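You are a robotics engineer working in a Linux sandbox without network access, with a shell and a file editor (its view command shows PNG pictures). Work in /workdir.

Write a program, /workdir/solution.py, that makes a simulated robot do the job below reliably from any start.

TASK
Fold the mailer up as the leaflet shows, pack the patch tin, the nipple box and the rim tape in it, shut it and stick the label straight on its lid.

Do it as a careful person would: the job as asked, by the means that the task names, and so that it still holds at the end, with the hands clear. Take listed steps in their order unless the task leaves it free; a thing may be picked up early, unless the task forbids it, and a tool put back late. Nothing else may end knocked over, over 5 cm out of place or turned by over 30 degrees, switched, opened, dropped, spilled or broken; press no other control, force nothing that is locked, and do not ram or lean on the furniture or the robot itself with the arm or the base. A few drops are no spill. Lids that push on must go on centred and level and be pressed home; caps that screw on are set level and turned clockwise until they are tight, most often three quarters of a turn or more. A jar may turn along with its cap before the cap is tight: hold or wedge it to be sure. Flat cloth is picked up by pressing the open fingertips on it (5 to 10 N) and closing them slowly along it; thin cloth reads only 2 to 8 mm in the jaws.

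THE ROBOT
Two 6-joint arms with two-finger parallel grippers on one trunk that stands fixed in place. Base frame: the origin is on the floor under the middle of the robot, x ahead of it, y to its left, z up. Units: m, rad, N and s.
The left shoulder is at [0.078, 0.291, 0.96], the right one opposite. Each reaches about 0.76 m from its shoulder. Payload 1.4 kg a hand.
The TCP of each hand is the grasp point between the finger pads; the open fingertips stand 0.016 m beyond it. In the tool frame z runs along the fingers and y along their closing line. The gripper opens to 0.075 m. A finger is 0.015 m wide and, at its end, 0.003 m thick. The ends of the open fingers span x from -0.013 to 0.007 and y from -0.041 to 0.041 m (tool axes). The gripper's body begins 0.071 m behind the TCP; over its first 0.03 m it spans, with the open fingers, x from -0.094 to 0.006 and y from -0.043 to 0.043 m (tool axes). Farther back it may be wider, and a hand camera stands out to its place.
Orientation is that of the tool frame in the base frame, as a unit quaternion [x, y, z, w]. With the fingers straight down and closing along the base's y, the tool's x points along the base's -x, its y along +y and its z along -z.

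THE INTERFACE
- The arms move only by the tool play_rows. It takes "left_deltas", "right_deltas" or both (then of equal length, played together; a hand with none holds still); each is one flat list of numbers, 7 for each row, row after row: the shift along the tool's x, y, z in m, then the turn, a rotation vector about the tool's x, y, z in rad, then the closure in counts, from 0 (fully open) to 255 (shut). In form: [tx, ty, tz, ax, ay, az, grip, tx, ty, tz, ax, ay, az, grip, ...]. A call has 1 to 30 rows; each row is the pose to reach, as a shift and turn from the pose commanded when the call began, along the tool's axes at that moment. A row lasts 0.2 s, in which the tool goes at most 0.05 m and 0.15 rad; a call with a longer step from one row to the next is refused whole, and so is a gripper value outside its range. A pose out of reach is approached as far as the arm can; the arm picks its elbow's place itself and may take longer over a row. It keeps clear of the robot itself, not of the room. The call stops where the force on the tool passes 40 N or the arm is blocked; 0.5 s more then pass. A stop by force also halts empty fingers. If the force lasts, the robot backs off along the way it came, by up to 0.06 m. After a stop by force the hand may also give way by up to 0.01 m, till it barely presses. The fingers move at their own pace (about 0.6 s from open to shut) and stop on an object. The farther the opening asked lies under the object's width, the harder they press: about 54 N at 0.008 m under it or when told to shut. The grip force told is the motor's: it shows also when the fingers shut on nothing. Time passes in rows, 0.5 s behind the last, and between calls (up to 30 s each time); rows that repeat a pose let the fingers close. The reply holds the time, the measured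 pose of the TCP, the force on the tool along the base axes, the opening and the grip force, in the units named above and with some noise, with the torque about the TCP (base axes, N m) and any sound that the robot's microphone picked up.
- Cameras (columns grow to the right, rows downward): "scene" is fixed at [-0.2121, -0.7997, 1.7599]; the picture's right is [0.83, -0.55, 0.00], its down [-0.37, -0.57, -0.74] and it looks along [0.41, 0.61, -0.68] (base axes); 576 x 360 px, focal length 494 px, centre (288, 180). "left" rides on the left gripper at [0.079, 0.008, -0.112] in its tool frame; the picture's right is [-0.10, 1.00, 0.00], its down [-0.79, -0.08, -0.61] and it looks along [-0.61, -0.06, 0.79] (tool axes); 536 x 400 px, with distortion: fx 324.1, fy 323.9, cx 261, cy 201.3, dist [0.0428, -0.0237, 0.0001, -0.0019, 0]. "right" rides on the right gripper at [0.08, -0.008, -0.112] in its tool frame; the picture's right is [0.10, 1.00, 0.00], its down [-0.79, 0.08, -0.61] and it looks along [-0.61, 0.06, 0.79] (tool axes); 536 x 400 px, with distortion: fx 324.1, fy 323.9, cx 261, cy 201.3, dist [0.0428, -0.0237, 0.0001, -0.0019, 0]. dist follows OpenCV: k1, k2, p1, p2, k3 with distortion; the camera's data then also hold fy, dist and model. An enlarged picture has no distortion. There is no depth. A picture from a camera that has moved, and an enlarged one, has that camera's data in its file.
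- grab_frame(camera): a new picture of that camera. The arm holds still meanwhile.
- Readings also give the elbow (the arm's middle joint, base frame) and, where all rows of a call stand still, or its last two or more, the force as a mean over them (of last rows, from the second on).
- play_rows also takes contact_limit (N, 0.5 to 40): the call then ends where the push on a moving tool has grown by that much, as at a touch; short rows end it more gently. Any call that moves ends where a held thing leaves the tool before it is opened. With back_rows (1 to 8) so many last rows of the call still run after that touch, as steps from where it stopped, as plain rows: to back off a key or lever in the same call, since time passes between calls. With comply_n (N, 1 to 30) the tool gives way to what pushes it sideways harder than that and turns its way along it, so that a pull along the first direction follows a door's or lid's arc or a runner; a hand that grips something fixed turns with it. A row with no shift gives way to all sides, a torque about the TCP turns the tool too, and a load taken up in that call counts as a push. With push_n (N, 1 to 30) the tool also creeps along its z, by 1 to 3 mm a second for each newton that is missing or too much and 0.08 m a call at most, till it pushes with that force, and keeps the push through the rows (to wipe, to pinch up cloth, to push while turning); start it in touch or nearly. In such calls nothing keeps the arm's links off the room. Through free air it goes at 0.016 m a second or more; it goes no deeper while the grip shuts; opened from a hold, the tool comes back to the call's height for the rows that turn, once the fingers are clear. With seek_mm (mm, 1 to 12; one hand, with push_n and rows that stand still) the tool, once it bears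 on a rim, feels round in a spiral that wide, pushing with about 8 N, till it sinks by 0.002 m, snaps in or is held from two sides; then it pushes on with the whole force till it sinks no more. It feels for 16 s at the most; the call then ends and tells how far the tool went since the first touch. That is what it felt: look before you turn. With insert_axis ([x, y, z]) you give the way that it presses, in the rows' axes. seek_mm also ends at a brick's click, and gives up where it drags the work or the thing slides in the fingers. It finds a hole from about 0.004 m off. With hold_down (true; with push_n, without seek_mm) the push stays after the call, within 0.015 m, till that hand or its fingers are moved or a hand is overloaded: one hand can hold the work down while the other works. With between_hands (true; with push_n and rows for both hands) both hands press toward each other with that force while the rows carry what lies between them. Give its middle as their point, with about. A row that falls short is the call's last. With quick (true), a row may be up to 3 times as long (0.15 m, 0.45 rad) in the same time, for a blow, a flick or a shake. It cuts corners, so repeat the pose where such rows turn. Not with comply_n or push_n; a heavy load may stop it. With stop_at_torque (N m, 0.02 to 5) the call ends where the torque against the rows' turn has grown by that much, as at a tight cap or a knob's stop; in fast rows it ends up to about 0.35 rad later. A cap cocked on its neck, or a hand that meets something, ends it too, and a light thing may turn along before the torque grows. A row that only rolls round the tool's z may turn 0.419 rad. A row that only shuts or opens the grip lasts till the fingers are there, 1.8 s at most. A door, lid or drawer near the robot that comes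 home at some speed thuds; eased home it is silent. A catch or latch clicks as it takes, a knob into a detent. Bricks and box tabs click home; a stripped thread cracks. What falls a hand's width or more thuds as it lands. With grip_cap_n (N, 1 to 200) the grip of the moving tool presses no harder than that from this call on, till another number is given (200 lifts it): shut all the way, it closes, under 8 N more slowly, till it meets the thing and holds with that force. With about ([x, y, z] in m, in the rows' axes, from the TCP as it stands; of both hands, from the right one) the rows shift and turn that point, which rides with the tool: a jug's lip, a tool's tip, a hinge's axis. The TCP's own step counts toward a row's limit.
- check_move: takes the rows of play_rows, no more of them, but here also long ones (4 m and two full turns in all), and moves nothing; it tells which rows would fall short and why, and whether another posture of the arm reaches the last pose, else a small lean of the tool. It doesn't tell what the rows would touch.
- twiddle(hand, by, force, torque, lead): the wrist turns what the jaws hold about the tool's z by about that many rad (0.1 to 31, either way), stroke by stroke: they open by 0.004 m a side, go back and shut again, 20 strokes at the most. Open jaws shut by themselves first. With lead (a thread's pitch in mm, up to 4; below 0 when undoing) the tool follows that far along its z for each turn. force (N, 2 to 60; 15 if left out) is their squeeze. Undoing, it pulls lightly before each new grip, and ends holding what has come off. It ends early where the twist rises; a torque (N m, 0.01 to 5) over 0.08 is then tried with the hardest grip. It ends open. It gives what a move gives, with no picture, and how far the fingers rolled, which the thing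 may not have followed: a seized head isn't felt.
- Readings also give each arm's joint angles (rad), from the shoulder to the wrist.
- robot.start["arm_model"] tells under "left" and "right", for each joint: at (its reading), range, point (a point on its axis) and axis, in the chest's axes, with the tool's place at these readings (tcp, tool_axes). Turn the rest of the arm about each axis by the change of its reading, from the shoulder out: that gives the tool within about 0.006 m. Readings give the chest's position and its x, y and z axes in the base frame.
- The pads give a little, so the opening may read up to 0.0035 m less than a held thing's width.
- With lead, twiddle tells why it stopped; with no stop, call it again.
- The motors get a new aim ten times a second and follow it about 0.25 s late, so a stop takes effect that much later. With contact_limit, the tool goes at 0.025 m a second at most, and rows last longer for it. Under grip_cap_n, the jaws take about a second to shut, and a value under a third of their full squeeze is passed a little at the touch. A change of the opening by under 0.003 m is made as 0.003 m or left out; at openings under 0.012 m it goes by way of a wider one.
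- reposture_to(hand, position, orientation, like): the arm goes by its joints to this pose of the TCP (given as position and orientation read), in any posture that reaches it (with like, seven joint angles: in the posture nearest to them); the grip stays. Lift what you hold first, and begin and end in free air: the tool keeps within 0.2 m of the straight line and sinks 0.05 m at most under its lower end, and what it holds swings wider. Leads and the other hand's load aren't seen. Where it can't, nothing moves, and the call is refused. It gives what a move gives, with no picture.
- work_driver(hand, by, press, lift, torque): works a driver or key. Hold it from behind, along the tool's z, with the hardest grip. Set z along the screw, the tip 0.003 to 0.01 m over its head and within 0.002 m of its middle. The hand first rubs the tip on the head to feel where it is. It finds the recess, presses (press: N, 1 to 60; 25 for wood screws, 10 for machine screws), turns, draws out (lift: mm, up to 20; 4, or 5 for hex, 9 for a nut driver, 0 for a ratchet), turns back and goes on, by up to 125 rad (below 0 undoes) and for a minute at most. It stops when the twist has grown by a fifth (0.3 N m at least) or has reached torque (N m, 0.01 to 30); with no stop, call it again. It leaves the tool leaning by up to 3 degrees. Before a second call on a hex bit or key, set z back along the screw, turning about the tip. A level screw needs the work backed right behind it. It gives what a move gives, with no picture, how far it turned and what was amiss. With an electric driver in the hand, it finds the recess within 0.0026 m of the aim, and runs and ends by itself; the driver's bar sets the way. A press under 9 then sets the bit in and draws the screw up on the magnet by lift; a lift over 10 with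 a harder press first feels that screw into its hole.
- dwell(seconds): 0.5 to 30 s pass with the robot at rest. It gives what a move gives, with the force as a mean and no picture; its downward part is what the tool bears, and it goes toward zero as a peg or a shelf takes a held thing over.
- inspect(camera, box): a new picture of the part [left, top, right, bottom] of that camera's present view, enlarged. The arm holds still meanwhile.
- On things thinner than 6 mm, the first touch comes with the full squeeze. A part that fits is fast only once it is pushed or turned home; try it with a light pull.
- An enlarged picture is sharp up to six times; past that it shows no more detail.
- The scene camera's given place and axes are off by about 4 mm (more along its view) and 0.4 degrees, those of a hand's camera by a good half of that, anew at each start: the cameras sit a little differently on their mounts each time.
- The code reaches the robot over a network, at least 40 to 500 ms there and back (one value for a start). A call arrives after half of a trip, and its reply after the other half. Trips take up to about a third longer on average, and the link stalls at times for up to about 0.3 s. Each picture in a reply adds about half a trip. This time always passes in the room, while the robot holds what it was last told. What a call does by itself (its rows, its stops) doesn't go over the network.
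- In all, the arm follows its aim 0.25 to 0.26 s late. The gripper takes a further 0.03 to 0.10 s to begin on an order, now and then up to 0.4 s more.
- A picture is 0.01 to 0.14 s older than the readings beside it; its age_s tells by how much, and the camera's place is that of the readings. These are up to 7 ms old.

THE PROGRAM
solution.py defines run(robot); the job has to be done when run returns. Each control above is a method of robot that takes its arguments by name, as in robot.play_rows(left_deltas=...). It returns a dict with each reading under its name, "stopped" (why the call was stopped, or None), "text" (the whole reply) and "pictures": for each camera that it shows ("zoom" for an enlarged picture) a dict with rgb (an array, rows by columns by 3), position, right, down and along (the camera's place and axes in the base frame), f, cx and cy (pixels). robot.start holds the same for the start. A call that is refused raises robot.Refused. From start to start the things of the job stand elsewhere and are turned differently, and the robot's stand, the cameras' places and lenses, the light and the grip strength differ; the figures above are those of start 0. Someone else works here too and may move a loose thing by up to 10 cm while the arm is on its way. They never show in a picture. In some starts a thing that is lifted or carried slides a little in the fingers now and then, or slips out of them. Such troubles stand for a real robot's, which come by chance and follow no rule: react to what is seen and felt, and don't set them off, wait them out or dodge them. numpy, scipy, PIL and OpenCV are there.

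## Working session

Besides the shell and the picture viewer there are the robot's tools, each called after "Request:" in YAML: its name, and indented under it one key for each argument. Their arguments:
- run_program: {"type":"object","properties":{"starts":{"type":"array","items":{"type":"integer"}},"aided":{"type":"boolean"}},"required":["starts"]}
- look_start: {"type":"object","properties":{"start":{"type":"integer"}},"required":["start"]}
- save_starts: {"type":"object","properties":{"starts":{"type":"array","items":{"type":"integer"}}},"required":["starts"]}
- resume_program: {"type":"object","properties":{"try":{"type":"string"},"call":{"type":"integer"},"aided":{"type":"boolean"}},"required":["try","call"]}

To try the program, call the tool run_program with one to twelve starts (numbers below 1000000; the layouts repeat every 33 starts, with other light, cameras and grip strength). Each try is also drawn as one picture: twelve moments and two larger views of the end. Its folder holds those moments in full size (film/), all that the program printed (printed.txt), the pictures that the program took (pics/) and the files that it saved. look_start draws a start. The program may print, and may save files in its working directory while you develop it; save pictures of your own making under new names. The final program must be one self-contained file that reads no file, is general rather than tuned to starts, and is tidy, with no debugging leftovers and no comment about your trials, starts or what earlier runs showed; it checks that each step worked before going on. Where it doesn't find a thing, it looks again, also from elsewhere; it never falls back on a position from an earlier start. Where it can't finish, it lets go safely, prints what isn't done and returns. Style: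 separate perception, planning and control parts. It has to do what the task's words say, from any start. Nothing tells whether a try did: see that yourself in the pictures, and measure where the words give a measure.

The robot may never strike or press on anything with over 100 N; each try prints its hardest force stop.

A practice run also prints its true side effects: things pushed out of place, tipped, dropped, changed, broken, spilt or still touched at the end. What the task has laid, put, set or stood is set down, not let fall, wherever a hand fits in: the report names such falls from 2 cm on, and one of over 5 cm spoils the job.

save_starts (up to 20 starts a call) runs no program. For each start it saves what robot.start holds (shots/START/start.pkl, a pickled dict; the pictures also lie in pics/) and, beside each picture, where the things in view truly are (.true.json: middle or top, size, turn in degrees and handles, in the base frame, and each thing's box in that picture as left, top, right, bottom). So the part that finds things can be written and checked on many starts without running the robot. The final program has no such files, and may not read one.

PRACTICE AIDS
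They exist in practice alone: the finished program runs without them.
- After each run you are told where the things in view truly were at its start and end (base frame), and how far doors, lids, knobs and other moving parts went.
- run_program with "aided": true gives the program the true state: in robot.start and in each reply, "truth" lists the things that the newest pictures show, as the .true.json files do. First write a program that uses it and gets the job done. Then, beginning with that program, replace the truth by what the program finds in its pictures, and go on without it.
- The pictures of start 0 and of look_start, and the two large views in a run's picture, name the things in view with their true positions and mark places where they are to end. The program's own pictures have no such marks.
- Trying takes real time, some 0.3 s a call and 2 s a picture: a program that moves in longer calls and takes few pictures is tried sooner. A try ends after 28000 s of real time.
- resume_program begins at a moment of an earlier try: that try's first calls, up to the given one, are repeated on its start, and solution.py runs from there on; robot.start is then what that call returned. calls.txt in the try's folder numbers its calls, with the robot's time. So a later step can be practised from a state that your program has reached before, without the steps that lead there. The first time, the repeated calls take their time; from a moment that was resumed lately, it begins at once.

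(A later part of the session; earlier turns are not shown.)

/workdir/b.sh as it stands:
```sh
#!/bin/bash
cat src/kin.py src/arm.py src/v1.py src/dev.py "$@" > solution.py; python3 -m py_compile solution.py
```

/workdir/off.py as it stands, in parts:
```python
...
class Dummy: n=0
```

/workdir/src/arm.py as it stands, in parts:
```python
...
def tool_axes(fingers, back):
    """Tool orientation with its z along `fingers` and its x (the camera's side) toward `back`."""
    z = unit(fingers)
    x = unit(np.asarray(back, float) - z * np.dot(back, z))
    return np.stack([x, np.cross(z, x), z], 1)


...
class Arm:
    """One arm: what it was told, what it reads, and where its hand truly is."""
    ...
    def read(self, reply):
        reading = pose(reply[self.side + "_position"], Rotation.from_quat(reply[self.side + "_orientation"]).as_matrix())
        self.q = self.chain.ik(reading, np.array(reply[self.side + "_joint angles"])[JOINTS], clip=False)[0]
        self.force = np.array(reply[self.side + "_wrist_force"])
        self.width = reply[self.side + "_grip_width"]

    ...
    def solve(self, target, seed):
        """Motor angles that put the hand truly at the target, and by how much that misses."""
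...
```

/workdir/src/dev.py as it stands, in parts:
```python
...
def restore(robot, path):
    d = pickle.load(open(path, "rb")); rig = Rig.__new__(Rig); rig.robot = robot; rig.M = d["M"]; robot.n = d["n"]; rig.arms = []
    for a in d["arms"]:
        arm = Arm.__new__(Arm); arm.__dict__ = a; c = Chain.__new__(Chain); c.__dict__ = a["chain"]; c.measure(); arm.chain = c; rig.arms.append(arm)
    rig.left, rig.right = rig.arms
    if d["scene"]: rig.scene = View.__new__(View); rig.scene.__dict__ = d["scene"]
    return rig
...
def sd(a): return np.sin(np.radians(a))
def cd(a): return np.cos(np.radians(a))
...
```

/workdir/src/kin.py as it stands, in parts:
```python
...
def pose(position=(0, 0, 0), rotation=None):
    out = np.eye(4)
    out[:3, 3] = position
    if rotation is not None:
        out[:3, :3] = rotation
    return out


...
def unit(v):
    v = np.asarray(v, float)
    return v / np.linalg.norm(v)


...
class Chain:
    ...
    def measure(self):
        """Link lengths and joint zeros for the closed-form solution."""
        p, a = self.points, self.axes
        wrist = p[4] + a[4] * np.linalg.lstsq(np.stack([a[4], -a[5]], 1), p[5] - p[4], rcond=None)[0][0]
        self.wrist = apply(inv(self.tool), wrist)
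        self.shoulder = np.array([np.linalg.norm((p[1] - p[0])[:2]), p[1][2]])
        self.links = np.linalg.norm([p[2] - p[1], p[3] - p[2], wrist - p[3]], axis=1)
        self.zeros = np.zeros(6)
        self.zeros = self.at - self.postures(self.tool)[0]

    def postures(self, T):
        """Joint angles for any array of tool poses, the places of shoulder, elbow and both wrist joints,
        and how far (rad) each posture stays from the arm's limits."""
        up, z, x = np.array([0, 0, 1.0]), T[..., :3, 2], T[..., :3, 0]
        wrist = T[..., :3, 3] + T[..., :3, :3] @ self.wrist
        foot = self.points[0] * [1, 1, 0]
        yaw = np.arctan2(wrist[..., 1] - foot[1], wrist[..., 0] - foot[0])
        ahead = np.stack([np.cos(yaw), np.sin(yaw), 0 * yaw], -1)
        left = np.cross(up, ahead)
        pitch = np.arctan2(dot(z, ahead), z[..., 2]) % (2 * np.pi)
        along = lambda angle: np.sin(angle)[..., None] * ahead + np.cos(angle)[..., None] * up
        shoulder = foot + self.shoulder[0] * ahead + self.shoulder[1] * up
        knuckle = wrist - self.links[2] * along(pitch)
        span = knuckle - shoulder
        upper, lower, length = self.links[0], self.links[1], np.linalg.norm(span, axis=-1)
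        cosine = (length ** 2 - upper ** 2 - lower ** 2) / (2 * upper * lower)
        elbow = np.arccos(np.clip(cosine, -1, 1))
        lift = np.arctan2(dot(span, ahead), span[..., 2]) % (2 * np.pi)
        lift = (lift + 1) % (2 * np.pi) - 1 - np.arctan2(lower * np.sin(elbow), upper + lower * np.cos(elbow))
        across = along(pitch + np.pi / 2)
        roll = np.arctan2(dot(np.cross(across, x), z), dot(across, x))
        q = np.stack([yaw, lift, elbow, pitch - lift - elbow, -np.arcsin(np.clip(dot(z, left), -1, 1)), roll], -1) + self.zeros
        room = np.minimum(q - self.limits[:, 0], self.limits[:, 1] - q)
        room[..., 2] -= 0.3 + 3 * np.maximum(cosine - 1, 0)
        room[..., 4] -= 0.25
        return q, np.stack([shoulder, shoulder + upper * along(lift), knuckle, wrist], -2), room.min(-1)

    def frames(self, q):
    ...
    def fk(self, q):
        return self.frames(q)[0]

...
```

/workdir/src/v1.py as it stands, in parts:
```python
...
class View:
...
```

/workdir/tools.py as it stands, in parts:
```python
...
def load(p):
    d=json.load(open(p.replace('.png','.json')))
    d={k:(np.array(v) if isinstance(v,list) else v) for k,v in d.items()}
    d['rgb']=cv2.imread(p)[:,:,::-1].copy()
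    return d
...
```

```bash
cd /workdir && cat src/v1.py src/dev.py src/e9.py off.py tools.py sv.py
```

```text
HALF = [(0, -118.2), (5.3, -119.5), (9.3, -123.4), (11, -129.2), (84.8, -129.2), (84.8, -127), (111, -125.2), (136, -111),
        (136, -64), (132, -60), (84.8, -60), (84.8, -56.4), (88.2, -56.4), (93, -57.7), (160, -57.7), (160, -53.5),
        (237, -50.5), (237, -41), (239.5, -38.5), (239.5, -21), (237, -18.5), (237, 18.5), (239.5, 21), (239.5, 38.5),
        (237, 41), (237, 50.5), (160, 53.5), (160, 57.7), (93, 57.7), (88.2, 56.4), (84.8, 56.4), (84.8, 60), (132, 60),
        (136, 64), (136, 111), (111, 125.2), (84.8, 127), (84.8, 129.2), (76.6, 129.2), (76.6, 131.8), (87, 133.3),
        (94.2, 135.8), (107.5, 143), (117.5, 151.6), (129.2, 164.2), (139.5, 178.3), (139.5, 209.5), (76.6, 231.5),
        (76.6, 238), (71.9, 238), (71.9, 283), (70.5, 291), (65.4, 299), (58, 303.8), (50, 305.3)]
OUTLINE = np.array(HALF + [(-u, v) for u, v in HALF[:0:-1]]) / 1000


class View:
    def __init__(self, d):
        self.rgb = np.asarray(d["rgb"])
        u, _, vt = np.linalg.svd(np.stack([d["right"], d["down"], d["along"]], 1))
        self.T = pose(d["position"], u @ vt)
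        self.f = np.array([d["f"], d.get("fy", d["f"])])
        self.c = np.array([d["cx"], d["cy"]]) - 0.5
        self.dist = np.array(d["dist"], float) if "dist" in d else None

    def project(self, P, T=None):
        T = self.T if T is None else T
        Q = (np.asarray(P, float) - T[:3, 3]) @ T[:3, :3]
        z = np.maximum(Q[..., 2], 1e-3)
        x, y = Q[..., 0] / z, Q[..., 1] / z
        if self.dist is not None:
            k1, k2, p1, p2, k3 = self.dist
            r2 = np.minimum(x * x + y * y, 1.6)
            s = 1 + r2 * (k1 + r2 * (k2 + r2 * k3))
            x, y = x * s + 2 * p1 * x * y + p2 * (r2 + 2 * x * x), y * s + p1 * (r2 + 2 * y * y) + 2 * p2 * x * y
        return np.stack([x, y], -1) * self.f + self.c


def sample(img, px):
    px = px.astype(np.float32)
    return cv2.remap(img, px[..., 0], px[..., 1], cv2.INTER_LINEAR, borderMode=cv2.BORDER_REPLICATE)


def edge_samples(poly, step=0.005):
    P, N = [], []
    for a, b in zip(poly, np.roll(poly, -1, 0)):
        L = np.linalg.norm(b - a)
        if L < 0.007:
            continue
        n = max(1, int(L / step))
        for s in (np.arange(n) + 0.5) / n:
            p = a + (b - a) * s
            if 0.054 < abs(p[1]) < 0.062 and abs(p[0]) < 0.138 or 0.124 < p[1] < 0.135 and abs(p[0]) < 0.1 or abs(p[0]) > 0.2375:
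                continue
            P.append([*p, 0]); N.append([(b - a)[1] / L, -(b - a)[0] / L, 0])
    return np.array(P), np.array(N)


def fit_camera(view, M, T0):
    P, N = edge_samples(OUTLINE)
    P, N = apply(M, P), N @ M[:3, :3].T
    im = view.rgb.astype(np.float32)
    feat = cv2.GaussianBlur(im[..., 0] - im[..., 2], (0, 0), 0.7)
    dark = cv2.morphologyEx((cv2.GaussianBlur(im.max(2), (0, 0), 1) < 85).astype(np.uint8), cv2.MORPH_OPEN, np.ones((5, 5)))
    dark = cv2.dilate(dark, np.ones((7, 7))).astype(np.float32)
    T = T0
    H, W = feat.shape
    for reach in (30, 24, 16, 10, 6, 4, 3, 3):
        p = view.project(P, T)
        t = view.project(P + 0.001 * np.cross(M[:3, 2], N), T) - p
        n = np.stack([t[:, 1], -t[:, 0]], 1); n /= np.linalg.norm(n, axis=1)[:, None] + 1e-9
        n *= np.sign(np.sum(n * (view.project(P + 0.001 * N, T) - p), 1))[:, None]
        s = np.arange(-reach - 2, reach + 2.1, 0.5)
        line = p[:, None] + s[None, :, None] * n[:, None]
        prof = sample(feat, line)
        g = (prof[:, :-4] - prof[:, 4:]); bad = sample(dark, line)[:, 2:-2] > 0
        g[bad] = 0
        k = np.clip(np.argmax(g * np.exp(-0.5 * (s[2:-2] / reach / 1.2) ** 2), 1), 1, g.shape[1] - 2); i = np.arange(len(P))
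        a, b, c = g[i, k - 1], g[i, k], g[i, k + 1]
        off = s[2:-2][k] + 0.5 * np.clip(0.5 * (a - c) / (a - 2 * b + c - 1e-6), -1, 1)
        ok = (b > 10) & (a > 0) & (c > 0) & (p[:, 0] > 3) & (p[:, 0] < W - 4) & (p[:, 1] > 3) & (p[:, 1] < H - 4) & (sample(dark, p[:, None])[:, 0] == 0)
        hit = p + off[:, None] * n
        def res(x):
            return np.r_[np.sum((view.project(P[ok], T @ twist(x)) - hit[ok]) * n[ok], 1), x[:3] * (300 if reach > 8 else 10)]
        sol = least_squares(res, np.zeros(6), loss="cauchy", f_scale=max(0.4, reach / 6), x_scale=0.01)
        T = T @ twist(sol.x)
    r = sol.fun[:-3]
    return T, np.sum(np.abs(r) < 0.7), np.median(np.abs(r)), hit[ok], sol.jac


def sight_blank(view, M, wide):
    """The camera's pose in the blank's frame, and the weight of that measurement."""
    best = None
    for ax, ay in [(a, b) for a in (-0.05, 0, 0.05) for b in (-0.05, 0, 0.05)] if wide else [(0, 0)]:
        fit = fit_camera(view, M, view.T @ twist(np.array([0, 0, 0, ax, ay, 0])))
        if best is None or fit[1] > best[1]:
            best = fit
    T, count, _, _, J = best
    if count < 55:
        return None
    C = np.linalg.inv(J.T @ J / 0.25 ** 2 / 6) + np.diag([0.0003 ** 2] * 3 + [0.0012 ** 2] * 3)
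    return inv(M) @ T, np.linalg.cholesky(np.linalg.inv(C)).T


def flat(x, y, yaw, z=0.733):
    return pose([x, y, z], rot([0, 0, yaw]))


def adjust(arms, sightings, M):
    """Fits the arms' errors and the blank's place to all sightings."""
    n = len(ERROR_MEAN)
    def residuals(x):
        B = flat(*x[-3:])
        out = [(x[i * n:(i + 1) * n] - ERROR_MEAN) / ERROR_SPREAD for i in range(2)]
        for arm, q, seen, weight in sightings:
            i = arms.index(arm)
            out.append(weight @ untwist(inv(B @ seen) @ arm.camera(q, x[i * n:(i + 1) * n])))
        return np.concatenate(out)
    x = np.r_[arms[0].errors, arms[1].errors, M[:2, 3], np.arctan2(M[1, 0], M[0, 0])]
    fit = least_squares(residuals, x, x_scale=0.01, loss="soft_l1", f_scale=2.5, max_nfev=12)
    for i, arm in enumerate(arms):
        arm.errors = fit.x[i * n:(i + 1) * n]
    return flat(*fit.x[-3:]), np.sqrt(np.mean(fit.fun ** 2))


import pickle, os
np.set_printoptions(precision=1, suppress=True, linewidth=200)
class Spy:
    def __init__(self, robot):
        self._r = robot; self.start = robot.start; self.Refused = robot.Refused; self.n = 0; self.truth = {}
        self._note(robot.start)
    def _note(self, r):
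        for t in r.get("truth", []) or []: self.truth[t["name"]] = t
        self.last = r.get("truth", [])
    def __getattr__(self, name):
        def call(**kw):
            r = getattr(self._r, name)(**kw); self.n += 1; self._note(r)
            if r.get("stopped") and name != "check_move": print(f"  [{self.n}] stopped:", r["stopped"])
            if name in ("play_rows", "reposture_to", "dwell"):
                for l in r["text"].split("\n"):
                    if not l.startswith(("left_", "right_", "time:", "chest ", "left joints allow", "right joints allow", "stopped", "stops so far")): print(f"  [{self.n}] TEXT", l[:300])
            return r
        return call
def short(n): return "".join(w[0] for w in n.replace("mailer ", "").split()).upper()
def angles(robot):
    return " ".join(f"{short(t['name'])}={t['now']:.0f}" for t in sorted(robot.last, key=lambda t: t["name"]) if "now" in t and abs(t["now"]) > 0.4) + "".join(f" | M={t['centre']} yaw {t['yaw']} tilt {t['tilt']}" for t in robot.last if t["name"] == "mailer")
def shot(rig, tag, at=None, w=0.3):
    robot = rig.robot
    if not hasattr(rig, "scene"):
        rig.scene = View(robot.grab_frame(camera="scene")["pictures"]["scene"])
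    v = rig.scene; at = np.asarray(rig.M[:3, 3] + [0, 0, 0.04] if at is None else at)
    p = v.project(at); s = max(12, w * v.f[0] / np.linalg.norm(at - v.T[:3, 3]))
    r = robot.inspect(camera="scene", box=[int(max(0, p[0] - s)), int(max(0, p[1] - s * .62)), int(min(576, p[0] + s)), int(min(360, p[1] + s * .62))])
    rig.nshot = getattr(rig, "nshot", 0) + 1
    cv2.imwrite(f"s{rig.nshot:02d}_{tag}.png", r["pictures"]["zoom"]["rgb"][:, :, ::-1])
    print(f"[{robot.n}] {tag}:", angles(robot))
def state(rig, arm, tag="", point=(0, 0, 0.016)):
    Mi = inv(rig.M); tip = lambda T: apply(Mi @ T, point) * 1e3
    print(f"  [{rig.robot.n}] {tag} {arm.side[0]} tip", tip(arm.at), "aim-at", tip(arm.aim) - tip(arm.at), "F", Mi[:3, :3] @ arm.force, "w %.1f" % (arm.width * 1e3))
def save(rig, name):
    d = dict(M=rig.M, scene=getattr(rig, "scene", None) and rig.scene.__dict__, n=rig.robot.n, arms=[a.__dict__ | {"chain": a.chain.__dict__} for a in rig.arms])
    pickle.dump(d, open(name + ".pkl", "wb")); print("SAVED", name, "after call", rig.robot.n)
def restore(robot, path):
    d = pickle.load(open(path, "rb")); rig = Rig.__new__(Rig); rig.robot = robot; rig.M = d["M"]; robot.n = d["n"]; rig.arms = []
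    for a in d["arms"]:
        arm = Arm.__new__(Arm); arm.__dict__ = a; c = Chain.__new__(Chain); c.__dict__ = a["chain"]; c.measure(); arm.chain = c; rig.arms.append(arm)
    rig.left, rig.right = rig.arms
    if d["scene"]: rig.scene = View.__new__(View); rig.scene.__dict__ = d["scene"]
    return rig
def park_pose(arm): return pose([0.27, 0.36 * arm.sign, 0.98], tool_axes([0, 0, -1], [-1, 0, 0]))
def jmove(rig, arm, T, grip=None):
    q, miss = arm.solve(T, arm.chain.postures(T)[0])
    assert miss < 0.002, miss
    n = int(np.ceil(max(np.abs(q - arm.aim_q).max() / 0.1, gap(T, arm.aim)[0] / 0.035, gap(T, arm.aim)[1] / 0.12, 1)))
    return rig.play_joints({arm: [arm.aim_q + (q - arm.aim_q) * (i + 1) / n for i in range(n)]}, None if grip is None else {arm: grip})
def calibrate(rig, M):
    rig.play({a: line(a.aim, park_pose(a), 0.2) for a in rig.arms})
    seen = []
    for arm in rig.arms:
        n = 0
        for az, lean, roll, dist, off in ((0.0, 0.15, 0, 0.36, 0.05), (-0.9, 0.3, 0.3, 0.30, 0.04), (0.9, 0.3, -0.3, 0.30, 0.04), (0.9, -0.1, 0.3, 0.3, 0.03), (0, -0.15, 0, 0.27, 0.0), (-0.9, -0.1, -0.3, 0.3, 0.03), (-0.3, 0.45, -0.3, 0.28, 0.05)):
            d = M[:3, 3] - arm.chain.points[0]; base = np.arctan2(d[1], d[0])
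            R = rot([0, 0, base]) @ rot([roll, 0, 0]) @ rot([0, 0, az]) @ rot([0, lean, 0]) @ tool_axes([0, 0, -1], [-1, 0, 0])
            sight = R @ unit([-0.52, 0, 0.85])
            T = pose(M[:3, 3] + M[:3, 1] * off - sight * dist - R @ [0.08, 0, -0.112], R)
            if arm.solve(T, arm.aim_q)[1] > 0.001 or T[2, 3] < 0.79 or T[0, 3] < 0.2: print("skip", arm.side, az, lean, T[:3, 3] * 1e3); continue
            jmove(rig, arm, T); v = rig.look(arm); s = sight_blank(v, M, n < 2)
            if s is None: print("no sight"); continue
            seen.append((arm, v.q, *s)); n += 1
            if n <= 2: M, rms = adjust(rig.arms, seen, M)
        jmove(rig, arm, park_pose(arm))
    M, rms = adjust(rig.arms, seen, M)
    print("calibrated", len(seen), "rms %.2f" % rms, M[:3, 3] * 1e3, np.degrees(np.arctan2(M[1, 0], M[0, 0])), *[a.errors * 1e3 for a in rig.arms], sep="\n ")
    return M
def tipat(M, p, fingers=(0, 0, -1), back=(0, -1, 0), point=(0, 0, 0.016)):
    R = tool_axes(fingers, back)
    return M @ pose(np.asarray(p) / 1000 - R @ point, R)
def angles(robot):
    return " ".join(f"{short(t['name'])}={t['now']:.1f}" for t in sorted(robot.last, key=lambda t: t["name"]) if "now" in t and abs(t["now"]) > 0.4) + "".join(f" | M={t['centre']} yaw {t['yaw']} tilt {t['tilt']}" for t in robot.last if t["name"] == "mailer")
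def handshot(rig, arm, tag, point=None, w=0.03):
    rig.nshot = getattr(rig, "nshot", 0) + 1
    if point is None:
        im = rig.robot.grab_frame(camera=arm.side)["pictures"][arm.side]["rgb"]
    else:
        Q = apply(inv(arm.mount), point); p = Q[:2] / Q[2] * 324 + [261, 201]; s = w * 324 / Q[2]
        im = rig.robot.inspect(camera=arm.side, box=[int(max(0, p[0] - s)), int(max(0, p[1] - s * .75)), int(min(536, p[0] + s)), int(min(400, p[1] + s * .75))])["pictures"]["zoom"]["rgb"]
    cv2.imwrite(f"s{rig.nshot:02d}_{tag}.png", im[:, :, ::-1]); print(f"[{rig.robot.n}] {tag}:", angles(rig.robot))
def counts(mm): return 255 * (1 - mm / 75)
def turn_about(M, p, axis, deg):
    R = rot(M[:3, :3] @ unit(axis) * np.radians(deg)); c = apply(M, np.asarray(p) / 1000)
    return pose(c - R @ c, R)
def sd(a): return np.sin(np.radians(a))
def cd(a): return np.cos(np.radians(a))
def td(a): return np.tan(np.radians(a))
def retrue(rig, ref=None):
    """Moves rig.M by as much as the mailer truly moved since the calibration."""
    t = rig.robot.truth["mailer"]; c0, y0 = ref or ([0.408, 0.012], -91.0); M0 = rig.M0
    rig.M = pose([t["centre"][0] - c0[0], t["centre"][1] - c0[1], 0]) @ M0 @ pose(rotation=rot([0, 0, np.radians(t["yaw"] - y0)]))
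    return rig.M

def run(robot):
    robot = Spy(robot); rig = restore(robot, "/workdir/runs/007_start3/cal.pkl"); M = rig.M
    L, R = rig.left, rig.right
    jmove(rig, L, pose([0.15, 0.55, 1.0], tool_axes([0, 0, -1], [-0.3, -1, 0])))
    v = View(robot.grab_frame(camera="scene")["pictures"]["scene"]); c = np.array([0.46, -0.12, 0.90]); d = unit(v.T[:3, 3] - c); print(v.T[:3, 3])
    z = unit(np.cross([0, 0, 1], d)); z *= np.sign(z[0]); out = []
    for name, x, g in (("x", d, 0), ("x", d, 255), ("y", np.cross(z, d) * np.sign(np.cross(z, d)[2]), 255)):
        jmove(rig, R, pose(c, tool_axes(z, x)), g); rig.set_grip(R, g)
        for back, w in ((0.04, 0.13), (0.12, 0.24)):
            at = apply(R.at, [0, 0, -back]); p = v.project(at); s = w * v.f[0] / np.linalg.norm(at - v.T[:3, 3])
            pic = robot.inspect(camera="scene", box=[int(p[0] - s), int(p[1] - s * .8), int(p[0] + s), int(p[1] + s * .8)])["pictures"]["zoom"]
            out.append((name, g, R.at, R.q, pic))
    pickle.dump(out, open("hand.pkl", "wb"))
    def probe(arm, poses):
        back = inv(arm.chain.fk(arm.aim_q)); rows = []; q = arm.aim_q
        for T in poses:
            q, miss = arm.solve(T, q); assert miss < 0.002, miss
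            rows += [*untwist(back @ arm.chain.fk(q)).tolist(), arm.grip]
        r = robot.check_move(**{arm.side + "_deltas": rows}); print(r["text"][:700])
    Rv = tool_axes([0, 0, -1], [-1, 0, 0])
    jmove(rig, R, pose([0.33, -0.05, 0.85], Rv), 0); jmove(rig, L, pose([0.33, 0.2, 0.85], Rv), 0)
    probe(L, [pose([0.33, -0.05 + s / 1000, 0.85], Rv) for s in range(200, 60, -10)])
    jmove(rig, L, park_pose(L))
    for e in (50, 35):
        probe(R, [pose([x / 1000, -0.05, 0.76], tool_axes([cd(e), 0, -sd(e)], [0, -1, 0])) for x in range(360, 190, -10)])
import sys
for f in ("kin","arm","v1","dev"): exec(open(f"/workdir/src/{f}.py").read())
class Dummy: n=0
import json, numpy as np, cv2, glob
def load(p):
    d=json.load(open(p.replace('.png','.json')))
    d={k:(np.array(v) if isinstance(v,list) else v) for k,v in d.items()}
    d['rgb']=cv2.imread(p)[:,:,::-1].copy()
    return d
def proj(c,P):
    P=np.asarray(P,float)-c['position']
    z=P@c['along']; x=P@c['right']/z; y=P@c['down']/z
    if 'dist' in c:
        k1,k2,p1,p2,k3=c['dist']; r2=x*x+y*y; s=1+k1*r2+k2*r2*r2+k3*r2**3
        x,y=x*s+2*p1*x*y+p2*(r2+2*x*x), y*s+p1*(r2+2*y*y)+2*p2*x*y
    return np.stack([c['f']*x+c['cx']-0.5,c.get('fy',c['f'])*y+c['cy']-0.5],-1)
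def grid(files,out,cols=3,scale=1.0,size=(576,400)):
    ims=[]
    for f in files:
        im=cv2.imread(f) if isinstance(f,str) else f
        t=np.zeros((size[1],size[0],3),np.uint8); s=min(size[0]/im.shape[1],size[1]/im.shape[0])
        if abs(s-1)>0.01: im=cv2.resize(im,None,fx=s,fy=s,interpolation=cv2.INTER_AREA)
        t[:im.shape[0],:im.shape[1]]=im[:size[1],:size[0]]
        if isinstance(f,str): cv2.putText(t,f.split('/')[-1][:-4],(4,14),0,0.5,(0,255,255),1)
        ims.append(t)
    while len(ims)%cols: ims.append(np.zeros_like(ims[0]))
    g=np.vstack([np.hstack(ims[i:i+cols]) for i in range(0,len(ims),cols)])
    if scale!=1: g=cv2.resize(g,None,fx=scale,fy=scale,interpolation=cv2.INTER_AREA)
    cv2.imwrite(out,g)
FLAT={'mailer':{'centre':(0,0)},'front wall':{'centre':(0,-92.9),'pivot':(0,-56.5)},'back wall':{'centre':(0,92.9),'pivot':(0,56.5)},'lid':{'centre':(0,183.8),'pivot':(0,129.2)}}
for sd,sg in (('left',-1),('right',1)):
    for n,d in {'front ear':{'centre':(110.1,-91.7),'pivot':(84.8,-93.8)},'back ear':{'centre':(110.1,91.7),'pivot':(84.8,93.8)},'outer wall':{'centre':(125.05,0),'pivot':(88.3,0)},'wall top':{'centre':(164.7,0),'pivot':(161.3,0)},'inner wall':{'centre':(204.15,0),'pivot':(168,0)}}.items():
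        FLAT[sd+' '+n]={k:(sg*v[0],v[1]) for k,v in d.items()}
def truepose(truth,z=0.733):
    A,B=[],[]
    for t in truth:
        n=t['name'].replace('mailer ','')
        for k,v in FLAT.get(n,{}).items():
            if abs(t.get('now',0))<0.6 and abs(t[k][2]-0.7315)<0.002: A.append(np.array(v)/1000); B.append(t[k][:2])
    A,B=np.array(A),np.array(B); a,b=A-A.mean(0),B-B.mean(0)
    th=np.arctan2((a[:,0]*b[:,1]-a[:,1]*b[:,0]).sum(),(a*b).sum())
    M=np.eye(4); M[:2,:2]=[[np.cos(th),-np.sin(th)],[np.sin(th),np.cos(th)]]; M[:2,3]=B.mean(0)-M[:2,:2]@A.mean(0); M[2,3]=z
    return M
import sys,glob,os
from tools import *
run=sorted(glob.glob('runs/*'),key=lambda p:int(os.path.basename(p).split('_')[0]))[-1] if len(sys.argv)<2 or sys.argv[1]=='-' else sys.argv[1]
pats=sys.argv[2].split(',') if len(sys.argv)>2 else ['s*.png']
fs=[f for p in pats for f in sorted(glob.glob(run+'/'+p))]
fs=[f for f in fs if '/000_' not in f]
cols=int(sys.argv[3]) if len(sys.argv)>3 else 3
w=int(sys.argv[4]) if len(sys.argv)>4 else 480
grid(fs,'v/a.png',cols=cols,size=(w,int(w*0.66))); print(run,len(fs))
```

View /workdir/start0/pics/000_scene.png

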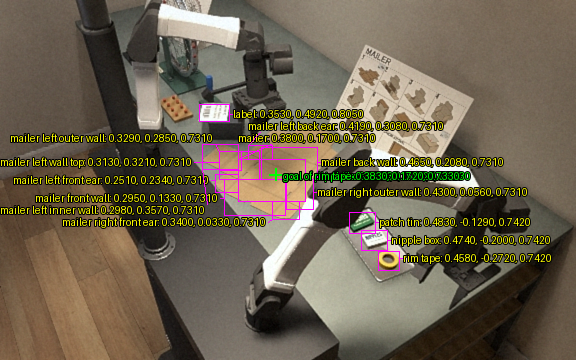

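View /workdir/v/top.png

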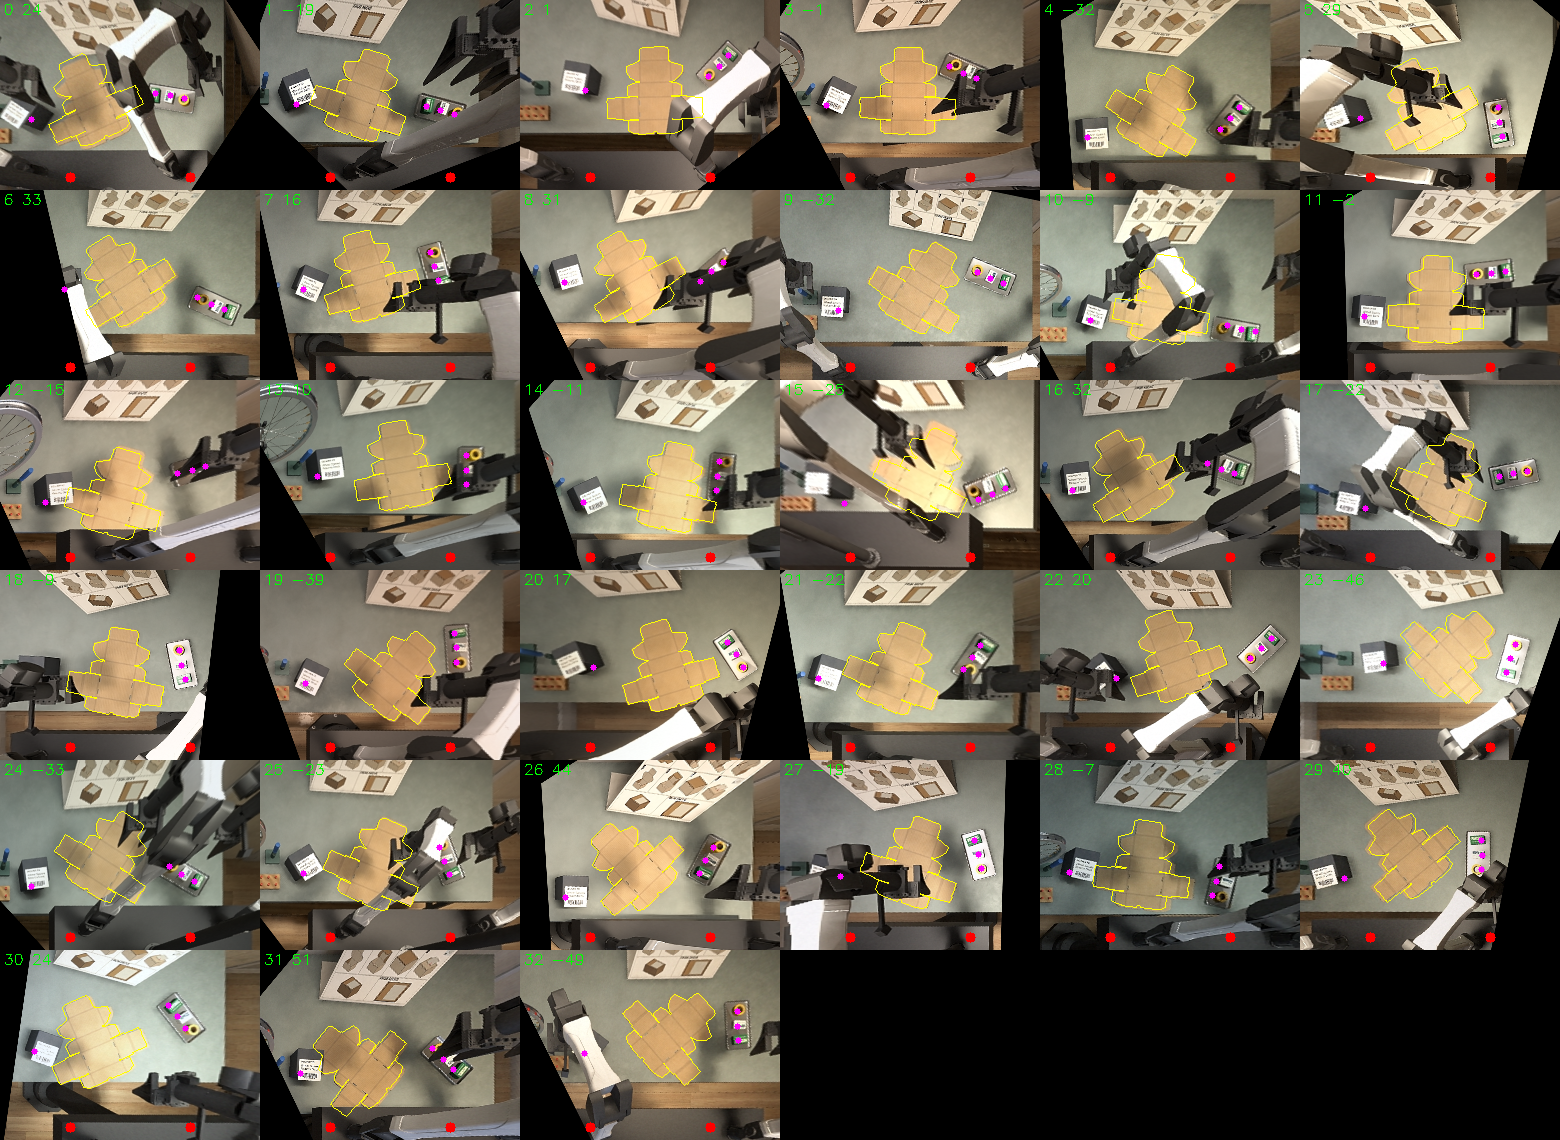

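```bash
cd /workdir && ls -lt v | head -40; cat src/e5.py src/e6.py src/e7.py src/e8.py; cat shots/3/pics/000_scene.true.json | python3 -c "
import json,sys
d=json.load(sys.stdin)
for t in (d if isinstance(d,list) else d['things']): print(t)
" | cut -c1-420
```

```text
total 7792
-rw-r--r-- 1 agent agent 2549095 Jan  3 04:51 top.png
-rw-r--r-- 1 agent agent 1579304 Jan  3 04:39 a.png
-rw-r--r-- 1 agent agent 1539937 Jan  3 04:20 b.png
-rw-r--r-- 1 agent agent 2302095 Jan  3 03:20 rect.png

def run(robot):
    robot = Spy(robot); rig = restore(robot, "/workdir/runs/015_start3/pinched.pkl"); M = rig.M
    L, R = rig.left, rig.right
    outer, inner = (-0.002, 0.0375, 0.016), (-0.002, -0.0375, 0.016)
    def P(v, z, lean=2.3, side=10):
        return tipat(M, (30, v, z), fingers=(-np.tan(np.radians(side)), np.tan(np.radians(lean)), -1), back=(1, 0, 0), point=outer)
    look = lambda tag: shot(rig, tag, apply(M, [0.0, -0.07, 0.03]), 0.16)
    T0 = P(-127.5, -9)
    down = pose(M[:3, :3] @ [0, 0, -0.007])
    A = lambda th: down @ turn_about(M, (0, -54, 0), (-1, 0, 0), th) @ inv(down) @ T0
    for top, w in ((25, 70), (30, 69), (30, 66), (30, 55), (30, 35)):
        rig.set_grip(R, counts(w)); print("pinch", rig.reply["right_grasp_force"], R.width)
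        rig.move(R, *[A(t) for t in np.linspace(0, top, 5)[1:]], spin=0.7)
        state(rig, R, f"th {top}", outer); print(rig.reply["right_grasp_force"]); handshot(rig, R, f"th{top}")
        rig.set_grip(R, 0); handshot(rig, R, f"open")
        rig.move(R, *[A(t) for t in np.linspace(top, 0, 5)[1:]], spin=0.7); state(rig, R, f"back", outer); handshot(rig, R, f"back")
    save(rig, "lifted")

def run(robot):
    robot = Spy(robot); rig = restore(robot, "/workdir/runs/015_start3/pinched.pkl"); robot.n = 50
    L, R = rig.left, rig.right; R.grip = 0; rig.take(robot.start); 
    M = rig.M; T0 = R.aim; down = pose(M[:3, :3] @ [0, 0, -0.007])
    R.aim_q = R.solve(down @ turn_about(M, (0, -54, 0), (-1, 0, 0), 30) @ inv(down) @ T0, R.q)[0]
    M = rig.M = pose([0.007, -0.001, 0]) @ M @ pose(rotation=rot([0, 0, -0.017]))
    def G(th, lean=None, beta=15, u=45, d=24, w=3, out=0):
        lean = th if lean is None else lean
        E = np.array([u, -56.5 - 72.8 * cd(th) - 1.5 * sd(th), -1.5 + 72.8 * sd(th) - 1.5 * cd(th)])
        er = np.array([0, -cd(lean), sd(lean)]); eh = np.array([-1, 0, 0.]); en = np.array([0, sd(lean), cd(lean)])
        z = -er * cd(beta) + eh * sd(beta); x = -er * sd(beta) - eh * cd(beta)
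        return M @ pose((E + (16 - d + out) * er + w / 2 * en) / 1000, tool_axes(z, x))
    look = lambda tag: shot(rig, tag, apply(M, [0.0, -0.05, 0.03]), 0.16)
    rig.move(R, pose([0, 0, 0.03]) @ R.aim, G(18, 50, w=24, out=45))
    rig.set_grip(R, counts(28))
    rig.move(R, G(18, 50, w=24, d=22), speed=0.04); state(rig, R, "fork", (0, 0.014, 0.016)); look("fork")
    rig.set_grip(R, 255, grip_cap_n=30); print(R.width, rig.reply["right_grasp_force"]); state(rig, R, "shut"); look("shut")
    rig.move(R, *[G(t, 50, d=22, w=3 + 22 * td(50 - t)) for t in np.linspace(24, 50, 5)], speed=0.04)
    print(R.width, rig.reply["right_grasp_force"]); state(rig, R, "50"); look("gripped")
    save(rig, "gripped")
    last = 50
    def to(th):
        nonlocal last
        rig.move(R, *[G(t, d=22, beta=15 + max(0, t - 90) * 0.0) for t in np.linspace(last, th, 2 + int(abs(th - last) / 6))[1:]], speed=0.06); last = th
    for top in (70, 90, 110, 122):
        to(top); state(rig, R, f"th {top}"); print(R.width); look(f"th{top}")
        to(top - 28); rig.set_grip(R, counts(40)); look("free")
        if top in (90, 122): rig.take(robot.dwell(seconds=20)); look("later")
        if top < 122: rig.set_grip(R, 255)
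    save(rig, "lifted")

def run(robot):
    robot = Spy(robot); rig = restore(robot, "/workdir/runs/020_start3/lifted.pkl")
    rig.M0 = pickle.load(open("/workdir/runs/007_start3/cal.pkl", "rb"))["M"]; M = retrue(rig)
    L, R = rig.left, rig.right
    look = lambda tag: shot(rig, tag, apply(rig.M, [0.0, -0.05, 0.03]), 0.16)
    rig.move(R, pose([0, 0, 0.06]) @ R.aim); look("free"); M = retrue(rig)
    H = lambda v, z: tipat(M, (-50, v, z), fingers=(0.55, 0, -0.8), back=(-1, 0, 0))
    jmove(rig, L, H(70, 60), 0); rig.move(L, H(70, -6), speed=0.04); state(rig, L, "hold")
    def A(th, r=56, n=5.5):
        lean = np.interp(th, [50, 100, 180], [35, 10, 10])
        return tipat(M, (30, -56.5 - r * cd(th) - n * sd(th), -1.5 + r * sd(th) - (n if th < 90 else 2) * cd(th)), fingers=(-td(25) * cd(lean), sd(lean), -cd(lean)), back=(1, 0, 0))
    rig.move(R, pose([-0.05, 0, 0.0]) @ R.aim, A(40, 90), A(40), grip=255); look("ready")
    last = 40
    def to(th):
        nonlocal last
        rig.move(R, *[A(t) for t in np.linspace(last, th, 2 + int(abs(th - last) / 6))[1:]], speed=0.05, contact_limit=25); last = th
    for top in (90, 120, 140, 160, 175):
        to(top); state(rig, R, f"th {top}"); look(f"th{top}")
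        if top >= 140: to(top * 0.5 - 12); look("free")
    rig.take(robot.dwell(seconds=20)); look("later")
    save(rig, "lifted")

def run(robot):
    robot = Spy(robot); rig = restore(robot, "/workdir/runs/021_start3/lifted.pkl"); M = rig.M; robot.n = 97
    L, R = rig.left, rig.right; rig.take(robot.start) if "left_position" in robot.start else None
    look = lambda tag: shot(rig, tag, apply(rig.M, [0.0, -0.05, 0.03]), 0.16)
    def A(th, r=56, n=5.5):
        lean = np.interp(th, [50, 100, 180], [35, 10, 10])
        return tipat(M, (30, -56.5 - r * cd(th) - n * sd(th), -1.5 + r * sd(th) - (n if th < 90 else 2) * cd(th)), fingers=(-td(25) * cd(lean), sd(lean), -cd(lean)), back=(1, 0, 0))
    last = 140; R.aim_q = R.solve(A(140), R.aim_q)[0]
    def to(th, **kw):
        nonlocal last
        rig.move(R, *[A(t) for t in np.linspace(last, th, 2 + int(abs(th - last) / 6))[1:]], speed=0.05, **kw); last = th
    for waits in ([7], [20], [30, 30], [30] * 4):
        for w in waits: rig.take(robot.dwell(seconds=w))
        state(rig, R, "held"); state(rig, L, "held"); look("held"); to(66); look("free"); to(140)
    to(66); rig.take(robot.dwell(seconds=30)); look("later")
    save(rig, "front")
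{'name': 'mailer', 'centre': [0.408, 0.012, 0.731], 'size': [0.176, 0.113, 0.003], 'yaw': -91.0, 'tilt': 0, 'foot_top_z': [0.73, 0.733], 'box': [301, 165, 366, 216]}
{'name': 'patch tin', 'centre': [0.557, -0.332, 0.742], 'size': [0.07, 0.042, 0.016], 'yaw': 161.0, 'tilt': 0, 'foot_top_z': [0.734, 0.75]}
{'name': 'mailer inside', 'top': [0.412, 0.012, 0.733], 'size': [0.132, 0.086], 'yaw': -91.0}
{'name': 'nipple box', 'centre': [0.583, -0.265, 0.742], 'size': [0.058, 0.04, 0.017], 'yaw': 152.0, 'tilt': 0, 'foot_top_z': [0.734, 0.751], 'box': [308, 115, 328, 127]}
{'name': 'rim tape', 'centre': [0.616, -0.198, 0.742], 'size': [0.052, 0.052, 0.016], 'yaw': 157.0, 'tilt': 0, 'foot_top_z': [0.734, 0.75], 'box': [292, 123, 308, 136]}
{'name': 'label', 'centre': [0.422, 0.416, 0.805], 'size': [0.1, 0.092, 0.0], 'yaw': -115.0, 'tilt': 0, 'foot_top_z': [0.804, 0.806], 'box': [216, 253, 285, 312]}
{'name': 'mailer left front ear', 'centre': [0.318, 0.123, 0.731], 'handles': [[0.322, 0.143, 0.731]], 'moves': 'turns', 'axis': [1.0, -0.01, 0.0], 'pivot': [0.315, 0.098, 0.731], 'now': -0.0, 'shut_open': [90.0, 0.0], 'box': [336, 216, 369, 237]}
{'name': 'mailer left outer wall', 'centre': [0.409, 0.137, 0.731], 'moves': 'turns', 'axis': [1.0, -0.01, 0.0], 'pivot': [0.409, 0.1, 0.731], 'now': -0.0, 'shut_open': [90.0, 0.0], 'box': [288, 202, 342, 236]}
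{'name': 'mailer front wall', 'centre': [0.315, 0.013, 0.731], 'moves': 'turns', 'axis': [0.01, 1.0, 0.0], 'pivot': [0.351, 0.013, 0.731], 'now': 0.0, 'shut_open': [90.0, 0.0], 'box': [342, 178, 390, 226]}
{'name': 'mailer left wall top', 'centre': [0.41, 0.177, 0.731], 'moves': 'turns', 'axis': [1.0, -0.01, 0.0], 'pivot': [0.41, 0.173, 0.731], 'now': 0.0, 'shut_open': [90.0, 0.0], 'box': [289, 220, 329, 236]}
{'name': 'mailer left inner wall', 'centre': [0.41, 0.216, 0.731], 'handles': [[0.411, 0.244, 0.731]], 'moves': 'turns', 'axis': [1.0, -0.01, 0.0], 'pivot': [0.41, 0.18, 0.731], 'now': 0.0, 'shut_open': [90.0, 0.0], 'box': [275, 221, 328, 257]}
{'name': 'mailer left back ear', 'centre': [0.501, 0.121, 0.731], 'handles': [[0.497, 0.14, 0.731]], 'moves': 'turns', 'axis': [1.0, -0.01, 0.0], 'pivot': [0.503, 0.096, 0.731], 'now': 0.0, 'shut_open': [90.0, 0.0], 'box': [274, 192, 301, 213]}
{'name': 'mailer right front ear', 'centre': [0.315, -0.097, 0.731], 'handles': [[0.318, -0.116, 0.731]], 'moves': 'turns', 'axis': [-1.0, 0.01, 0.0], 'pivot': [0.313, -0.072, 0.731], 'now': -0.0, 'shut_open': [90.0, 0.0], 'box': [366, 168, 392, 185]}
{'name': 'mailer back wall', 'centre': [0.501, 0.011, 0.731], 'moves': 'turns', 'axis': [-0.01, -1.0, 0.0], 'pivot': [0.464, 0.011, 0.731], 'now': -0.0, 'shut_open': [90.0, 0.0], 'box': [278, 159, 328, 201]}
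{'name': 'mailer right outer wall', 'centre': [0.406, -0.113, 0.731], 'moves': 'turns', 'axis': [-1.0, 0.01, 0.0], 'pivot': [0.407, -0.076, 0.731], 'now': -0.0, 'shut_open': [90.0, 0.0], 'box': [329, 152, 374, 177]}
{'name': 'mailer left lid wing', 'centre': [0.593, 0.114, 0.731], 'handles': [[0.604, 0.143, 0.731]], 'moves': 'turns', 'axis': [1.0, -0.01, 0.0], 'pivot': [0.592, 0.087, 0.731], 'now': 0.0, 'shut_open': [90.0, 0.0], 'box': [241, 179, 278, 199]}
```

```bash
cd /workdir && python3 - <<'E'
import re
s=open('src/kin.py').read()
s=s.replace("""        self.zeros = self.at - self.postures(self.tool)[0]
""","""        middle = np.array([0, 0.5, 1.4, 1.2, np.pi / 2, 0])
        self.zeros = middle - self.postures(self.fk(middle))[0]
""")
open('src/kin.py','w').write(s)
s=open('src/e9.py').read()
s=s.replace("c = np.array([0.46, -0.12, 0.90])","c = np.array([0.55, -0.2, 0.90])")
s=s.replace("z = unit(np.cross([0, 0, 1], d)); z *= np.sign(z[0]); out = []","z = np.array([0.6, 0.556, -0.575]); z = unit(z - d * (z @ d)); out = []")
s=s.replace('("y", np.cross(z, d) * np.sign(np.cross(z, d)[2]), 255)','("y", -np.cross(z, d), 255)')
open('src/e9.py','w').write(s)
E
python3 - <<'E'
exec(open('/workdir/off.py').read())
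np.set_printoptions(precision=3)
for st in (0,3,7,20):
    s=pickle.load(open(f'/workdir/shots/{st}/start.pkl','rb'))
    for side in ('left','right'):
        a=Arm(side,s); c=a.chain
        q=np.array([0.3,0.7,1.1,0.9,1.0,-0.7]); print(st,side,c.zeros,np.abs(c.postures(c.fk(q))[0]-q).max(), c.points[0], c.links, c.wrist, c.shoulder)
rig=restore(Dummy(),'/workdir/runs/007_start3/cal.pkl'); R=rig.right; L=rig.left
s=pickle.load(open(f'/workdir/shots/3/start.pkl','rb')); v=View(s['pictures']['scene'])
c = np.array([0.55, -0.2, 0.90]); d=unit(v.T[:3,3]-c); z = np.array([0.6, 0.556, -0.575]); z = unit(z - d * (z @ d))
for x in (d,-np.cross(z,d)):
    T=pose(c,tool_axes(z,x)); print(R.solve(T,R.chain.postures(T)[0]))
T=pose([0.15, 0.55, 1.0], tool_axes([0, 0, -1], [-0.3, -1, 0])); print(L.solve(T,L.chain.postures(T)[0]))
for e in (50,35):
    for x in (360,200):
        T=pose([x / 1000, -0.05, 0.76], tool_axes([cd(e), 0, -sd(e)], [0, -1, 0])); print(e,x,R.solve(T,R.chain.postures(T)[0]))
E
```

```text
0 left [-0.    -0.     0.24  -0.24   1.571 -0.   ] 1.4000053245338009 [0.06  0.3   0.919] [0.264 0.252 0.074] [-0.044 -0.    -0.166] [0.02 0.96]
0 right [-0.     0.     0.24  -0.24   1.571  0.   ] 4.7658519672921784e-05 [ 0.06  -0.3    0.919] [0.264 0.252 0.074] [-0.044  0.    -0.166] [0.02 0.96]
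3 left [-0.     0.     0.24  -0.24   1.571 -0.   ] 1.4000362851713852 [0.06  0.3   0.919] [0.264 0.252 0.074] [-0.044 -0.    -0.166] [0.02 0.96]
3 right [-0.     0.     0.24  -0.24   1.571  0.   ] 0.0005370573204102058 [ 0.06  -0.3    0.919] [0.264 0.252 0.074] [-0.044  0.    -0.166] [0.02 0.96]
7 left [-0.    -0.     0.24  -0.24   1.571 -0.   ] 1.4000746209470272 [0.06  0.3   0.919] [0.264 0.252 0.074] [-0.044  0.    -0.166] [0.02 0.96]
7 right [-0.     0.     0.24  -0.24   1.571 -0.   ] 0.00011889312246238237 [ 0.06  -0.3    0.919] [0.264 0.252 0.074] [-0.044  0.    -0.166] [0.02 0.96]
20 left [-0.     0.     0.24  -0.24   1.571  0.   ] 1.3999995942096224 [0.06  0.3   0.919] [0.264 0.252 0.074] [-0.044  0.    -0.166] [0.02 0.96]
20 right [-0.     0.     0.24  -0.24   1.571  0.   ] 0.00030490024932605664 [ 0.06  -0.3    0.919] [0.264 0.252 0.074] [-0.044 -0.    -0.166] [0.02 0.96]
(array([-0.08 ,  0.53 ,  1.957, -0.167,  0.944,  1.629]), np.float64(3.486514635262796e-08))
(array([ 0.003,  0.472,  1.822, -0.016,  1.003,  0.131]), np.float64(3.682603201232195e-08))
(array([-1.25 ,  0.135,  1.575,  1.402,  1.533,  0.081]), np.float64(5.936241681348529e-08))
50 360 (array([ 1.008,  0.664,  2.131, -0.12 ,  2.152, -0.635]), np.float64(3.119034273834839e-08))
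50 200 (array([ 1.487,  0.575,  2.256,  0.188,  2.265, -0.062]), np.float64(6.22235199097086e-08))
35 360 (array([ 1.086,  0.753,  2.232, -0.471,  2.39 , -0.682]), np.float64(9.604430323268789e-09))
35 200 (array([1.589, 0.704, 2.22 , 0.193, 2.529, 0.08 ]), np.float64(2.9144604910898543e-08))
```

```bash
cd /workdir && python3 - <<'E'
exec(open('/workdir/off.py').read())
np.set_printoptions(precision=3)
s=pickle.load(open(f'/workdir/shots/3/start.pkl','rb'))
for side in ('left','right'):
    a=Arm(side,s); c=a.chain
    q=np.array([0.3,0.7,1.1,0.9,1.0,-0.65]); print(side,c.postures(c.fk(q))[0]); print(c.frames(np.array([0, 0.5, 1.4, 1.2, np.pi / 2, 0]))[2], c.limits.T)
E
```

```text
left [-0.3    0.7    1.1    0.9    2.142  0.65 ]
[[ 0.     0.    -1.   ]
 [-0.     1.     0.   ]
 [-0.     1.    -0.   ]
 [-0.     1.    -0.   ]
 [ 0.999  0.     0.041]
 [-0.041 -0.     0.999]] [[-2.583 -1.536  0.035 -1.536  0.035 -2.059]
 [ 3.019  2.059  3.054  1.536  3.107  2.059]]
right [ 0.3    0.7    1.101  0.9    1.    -0.65 ]
[[ 0.     0.     1.   ]
 [-0.     1.     0.   ]
 [-0.     1.     0.   ]
 [-0.     1.    -0.   ]
 [-0.999 -0.    -0.041]
 [ 0.041  0.    -0.999]] [[-2.583 -1.536  0.035 -1.536  0.035 -2.059]
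 [ 3.019  2.059  3.054  1.536  3.107  2.059]]
```

```bash
cd /workdir && python3 - <<'E'
s=open('src/kin.py').read()
s=s.replace("""        self.zeros = np.zeros(6)
        middle = np.array([0, 0.5, 1.4, 1.2, np.pi / 2, 0])
""","""        mirror = np.sign(a[0][2])
        self.signs, self.zeros = np.array([mirror, 1, 1, 1, mirror, mirror]), np.zeros(6)
        middle = np.array([0, 0.5, 1.4, 1.2, np.pi / 2, 0])
""")
s=s.replace("roll], -1) + self.zeros","roll], -1)\n        q = q * self.signs + self.zeros")
open('src/kin.py','w').write(s)
E
python3 - <<'E'
exec(open('/workdir/off.py').read())
np.set_printoptions(precision=3)
s=pickle.load(open(f'/workdir/shots/3/start.pkl','rb'))
for side in ('left','right'):
    a=Arm(side,s); c=a.chain
    q=np.array([0.3,0.7,1.1,0.9,1.0,-0.65]); print(side,c.postures(c.fk(q))[0])
E
./b.sh src/e9.py
```

```text
left [ 0.3   0.7   1.1   0.9   1.   -0.65]
right [ 0.3    0.7    1.101  0.9    1.    -0.65 ]
```

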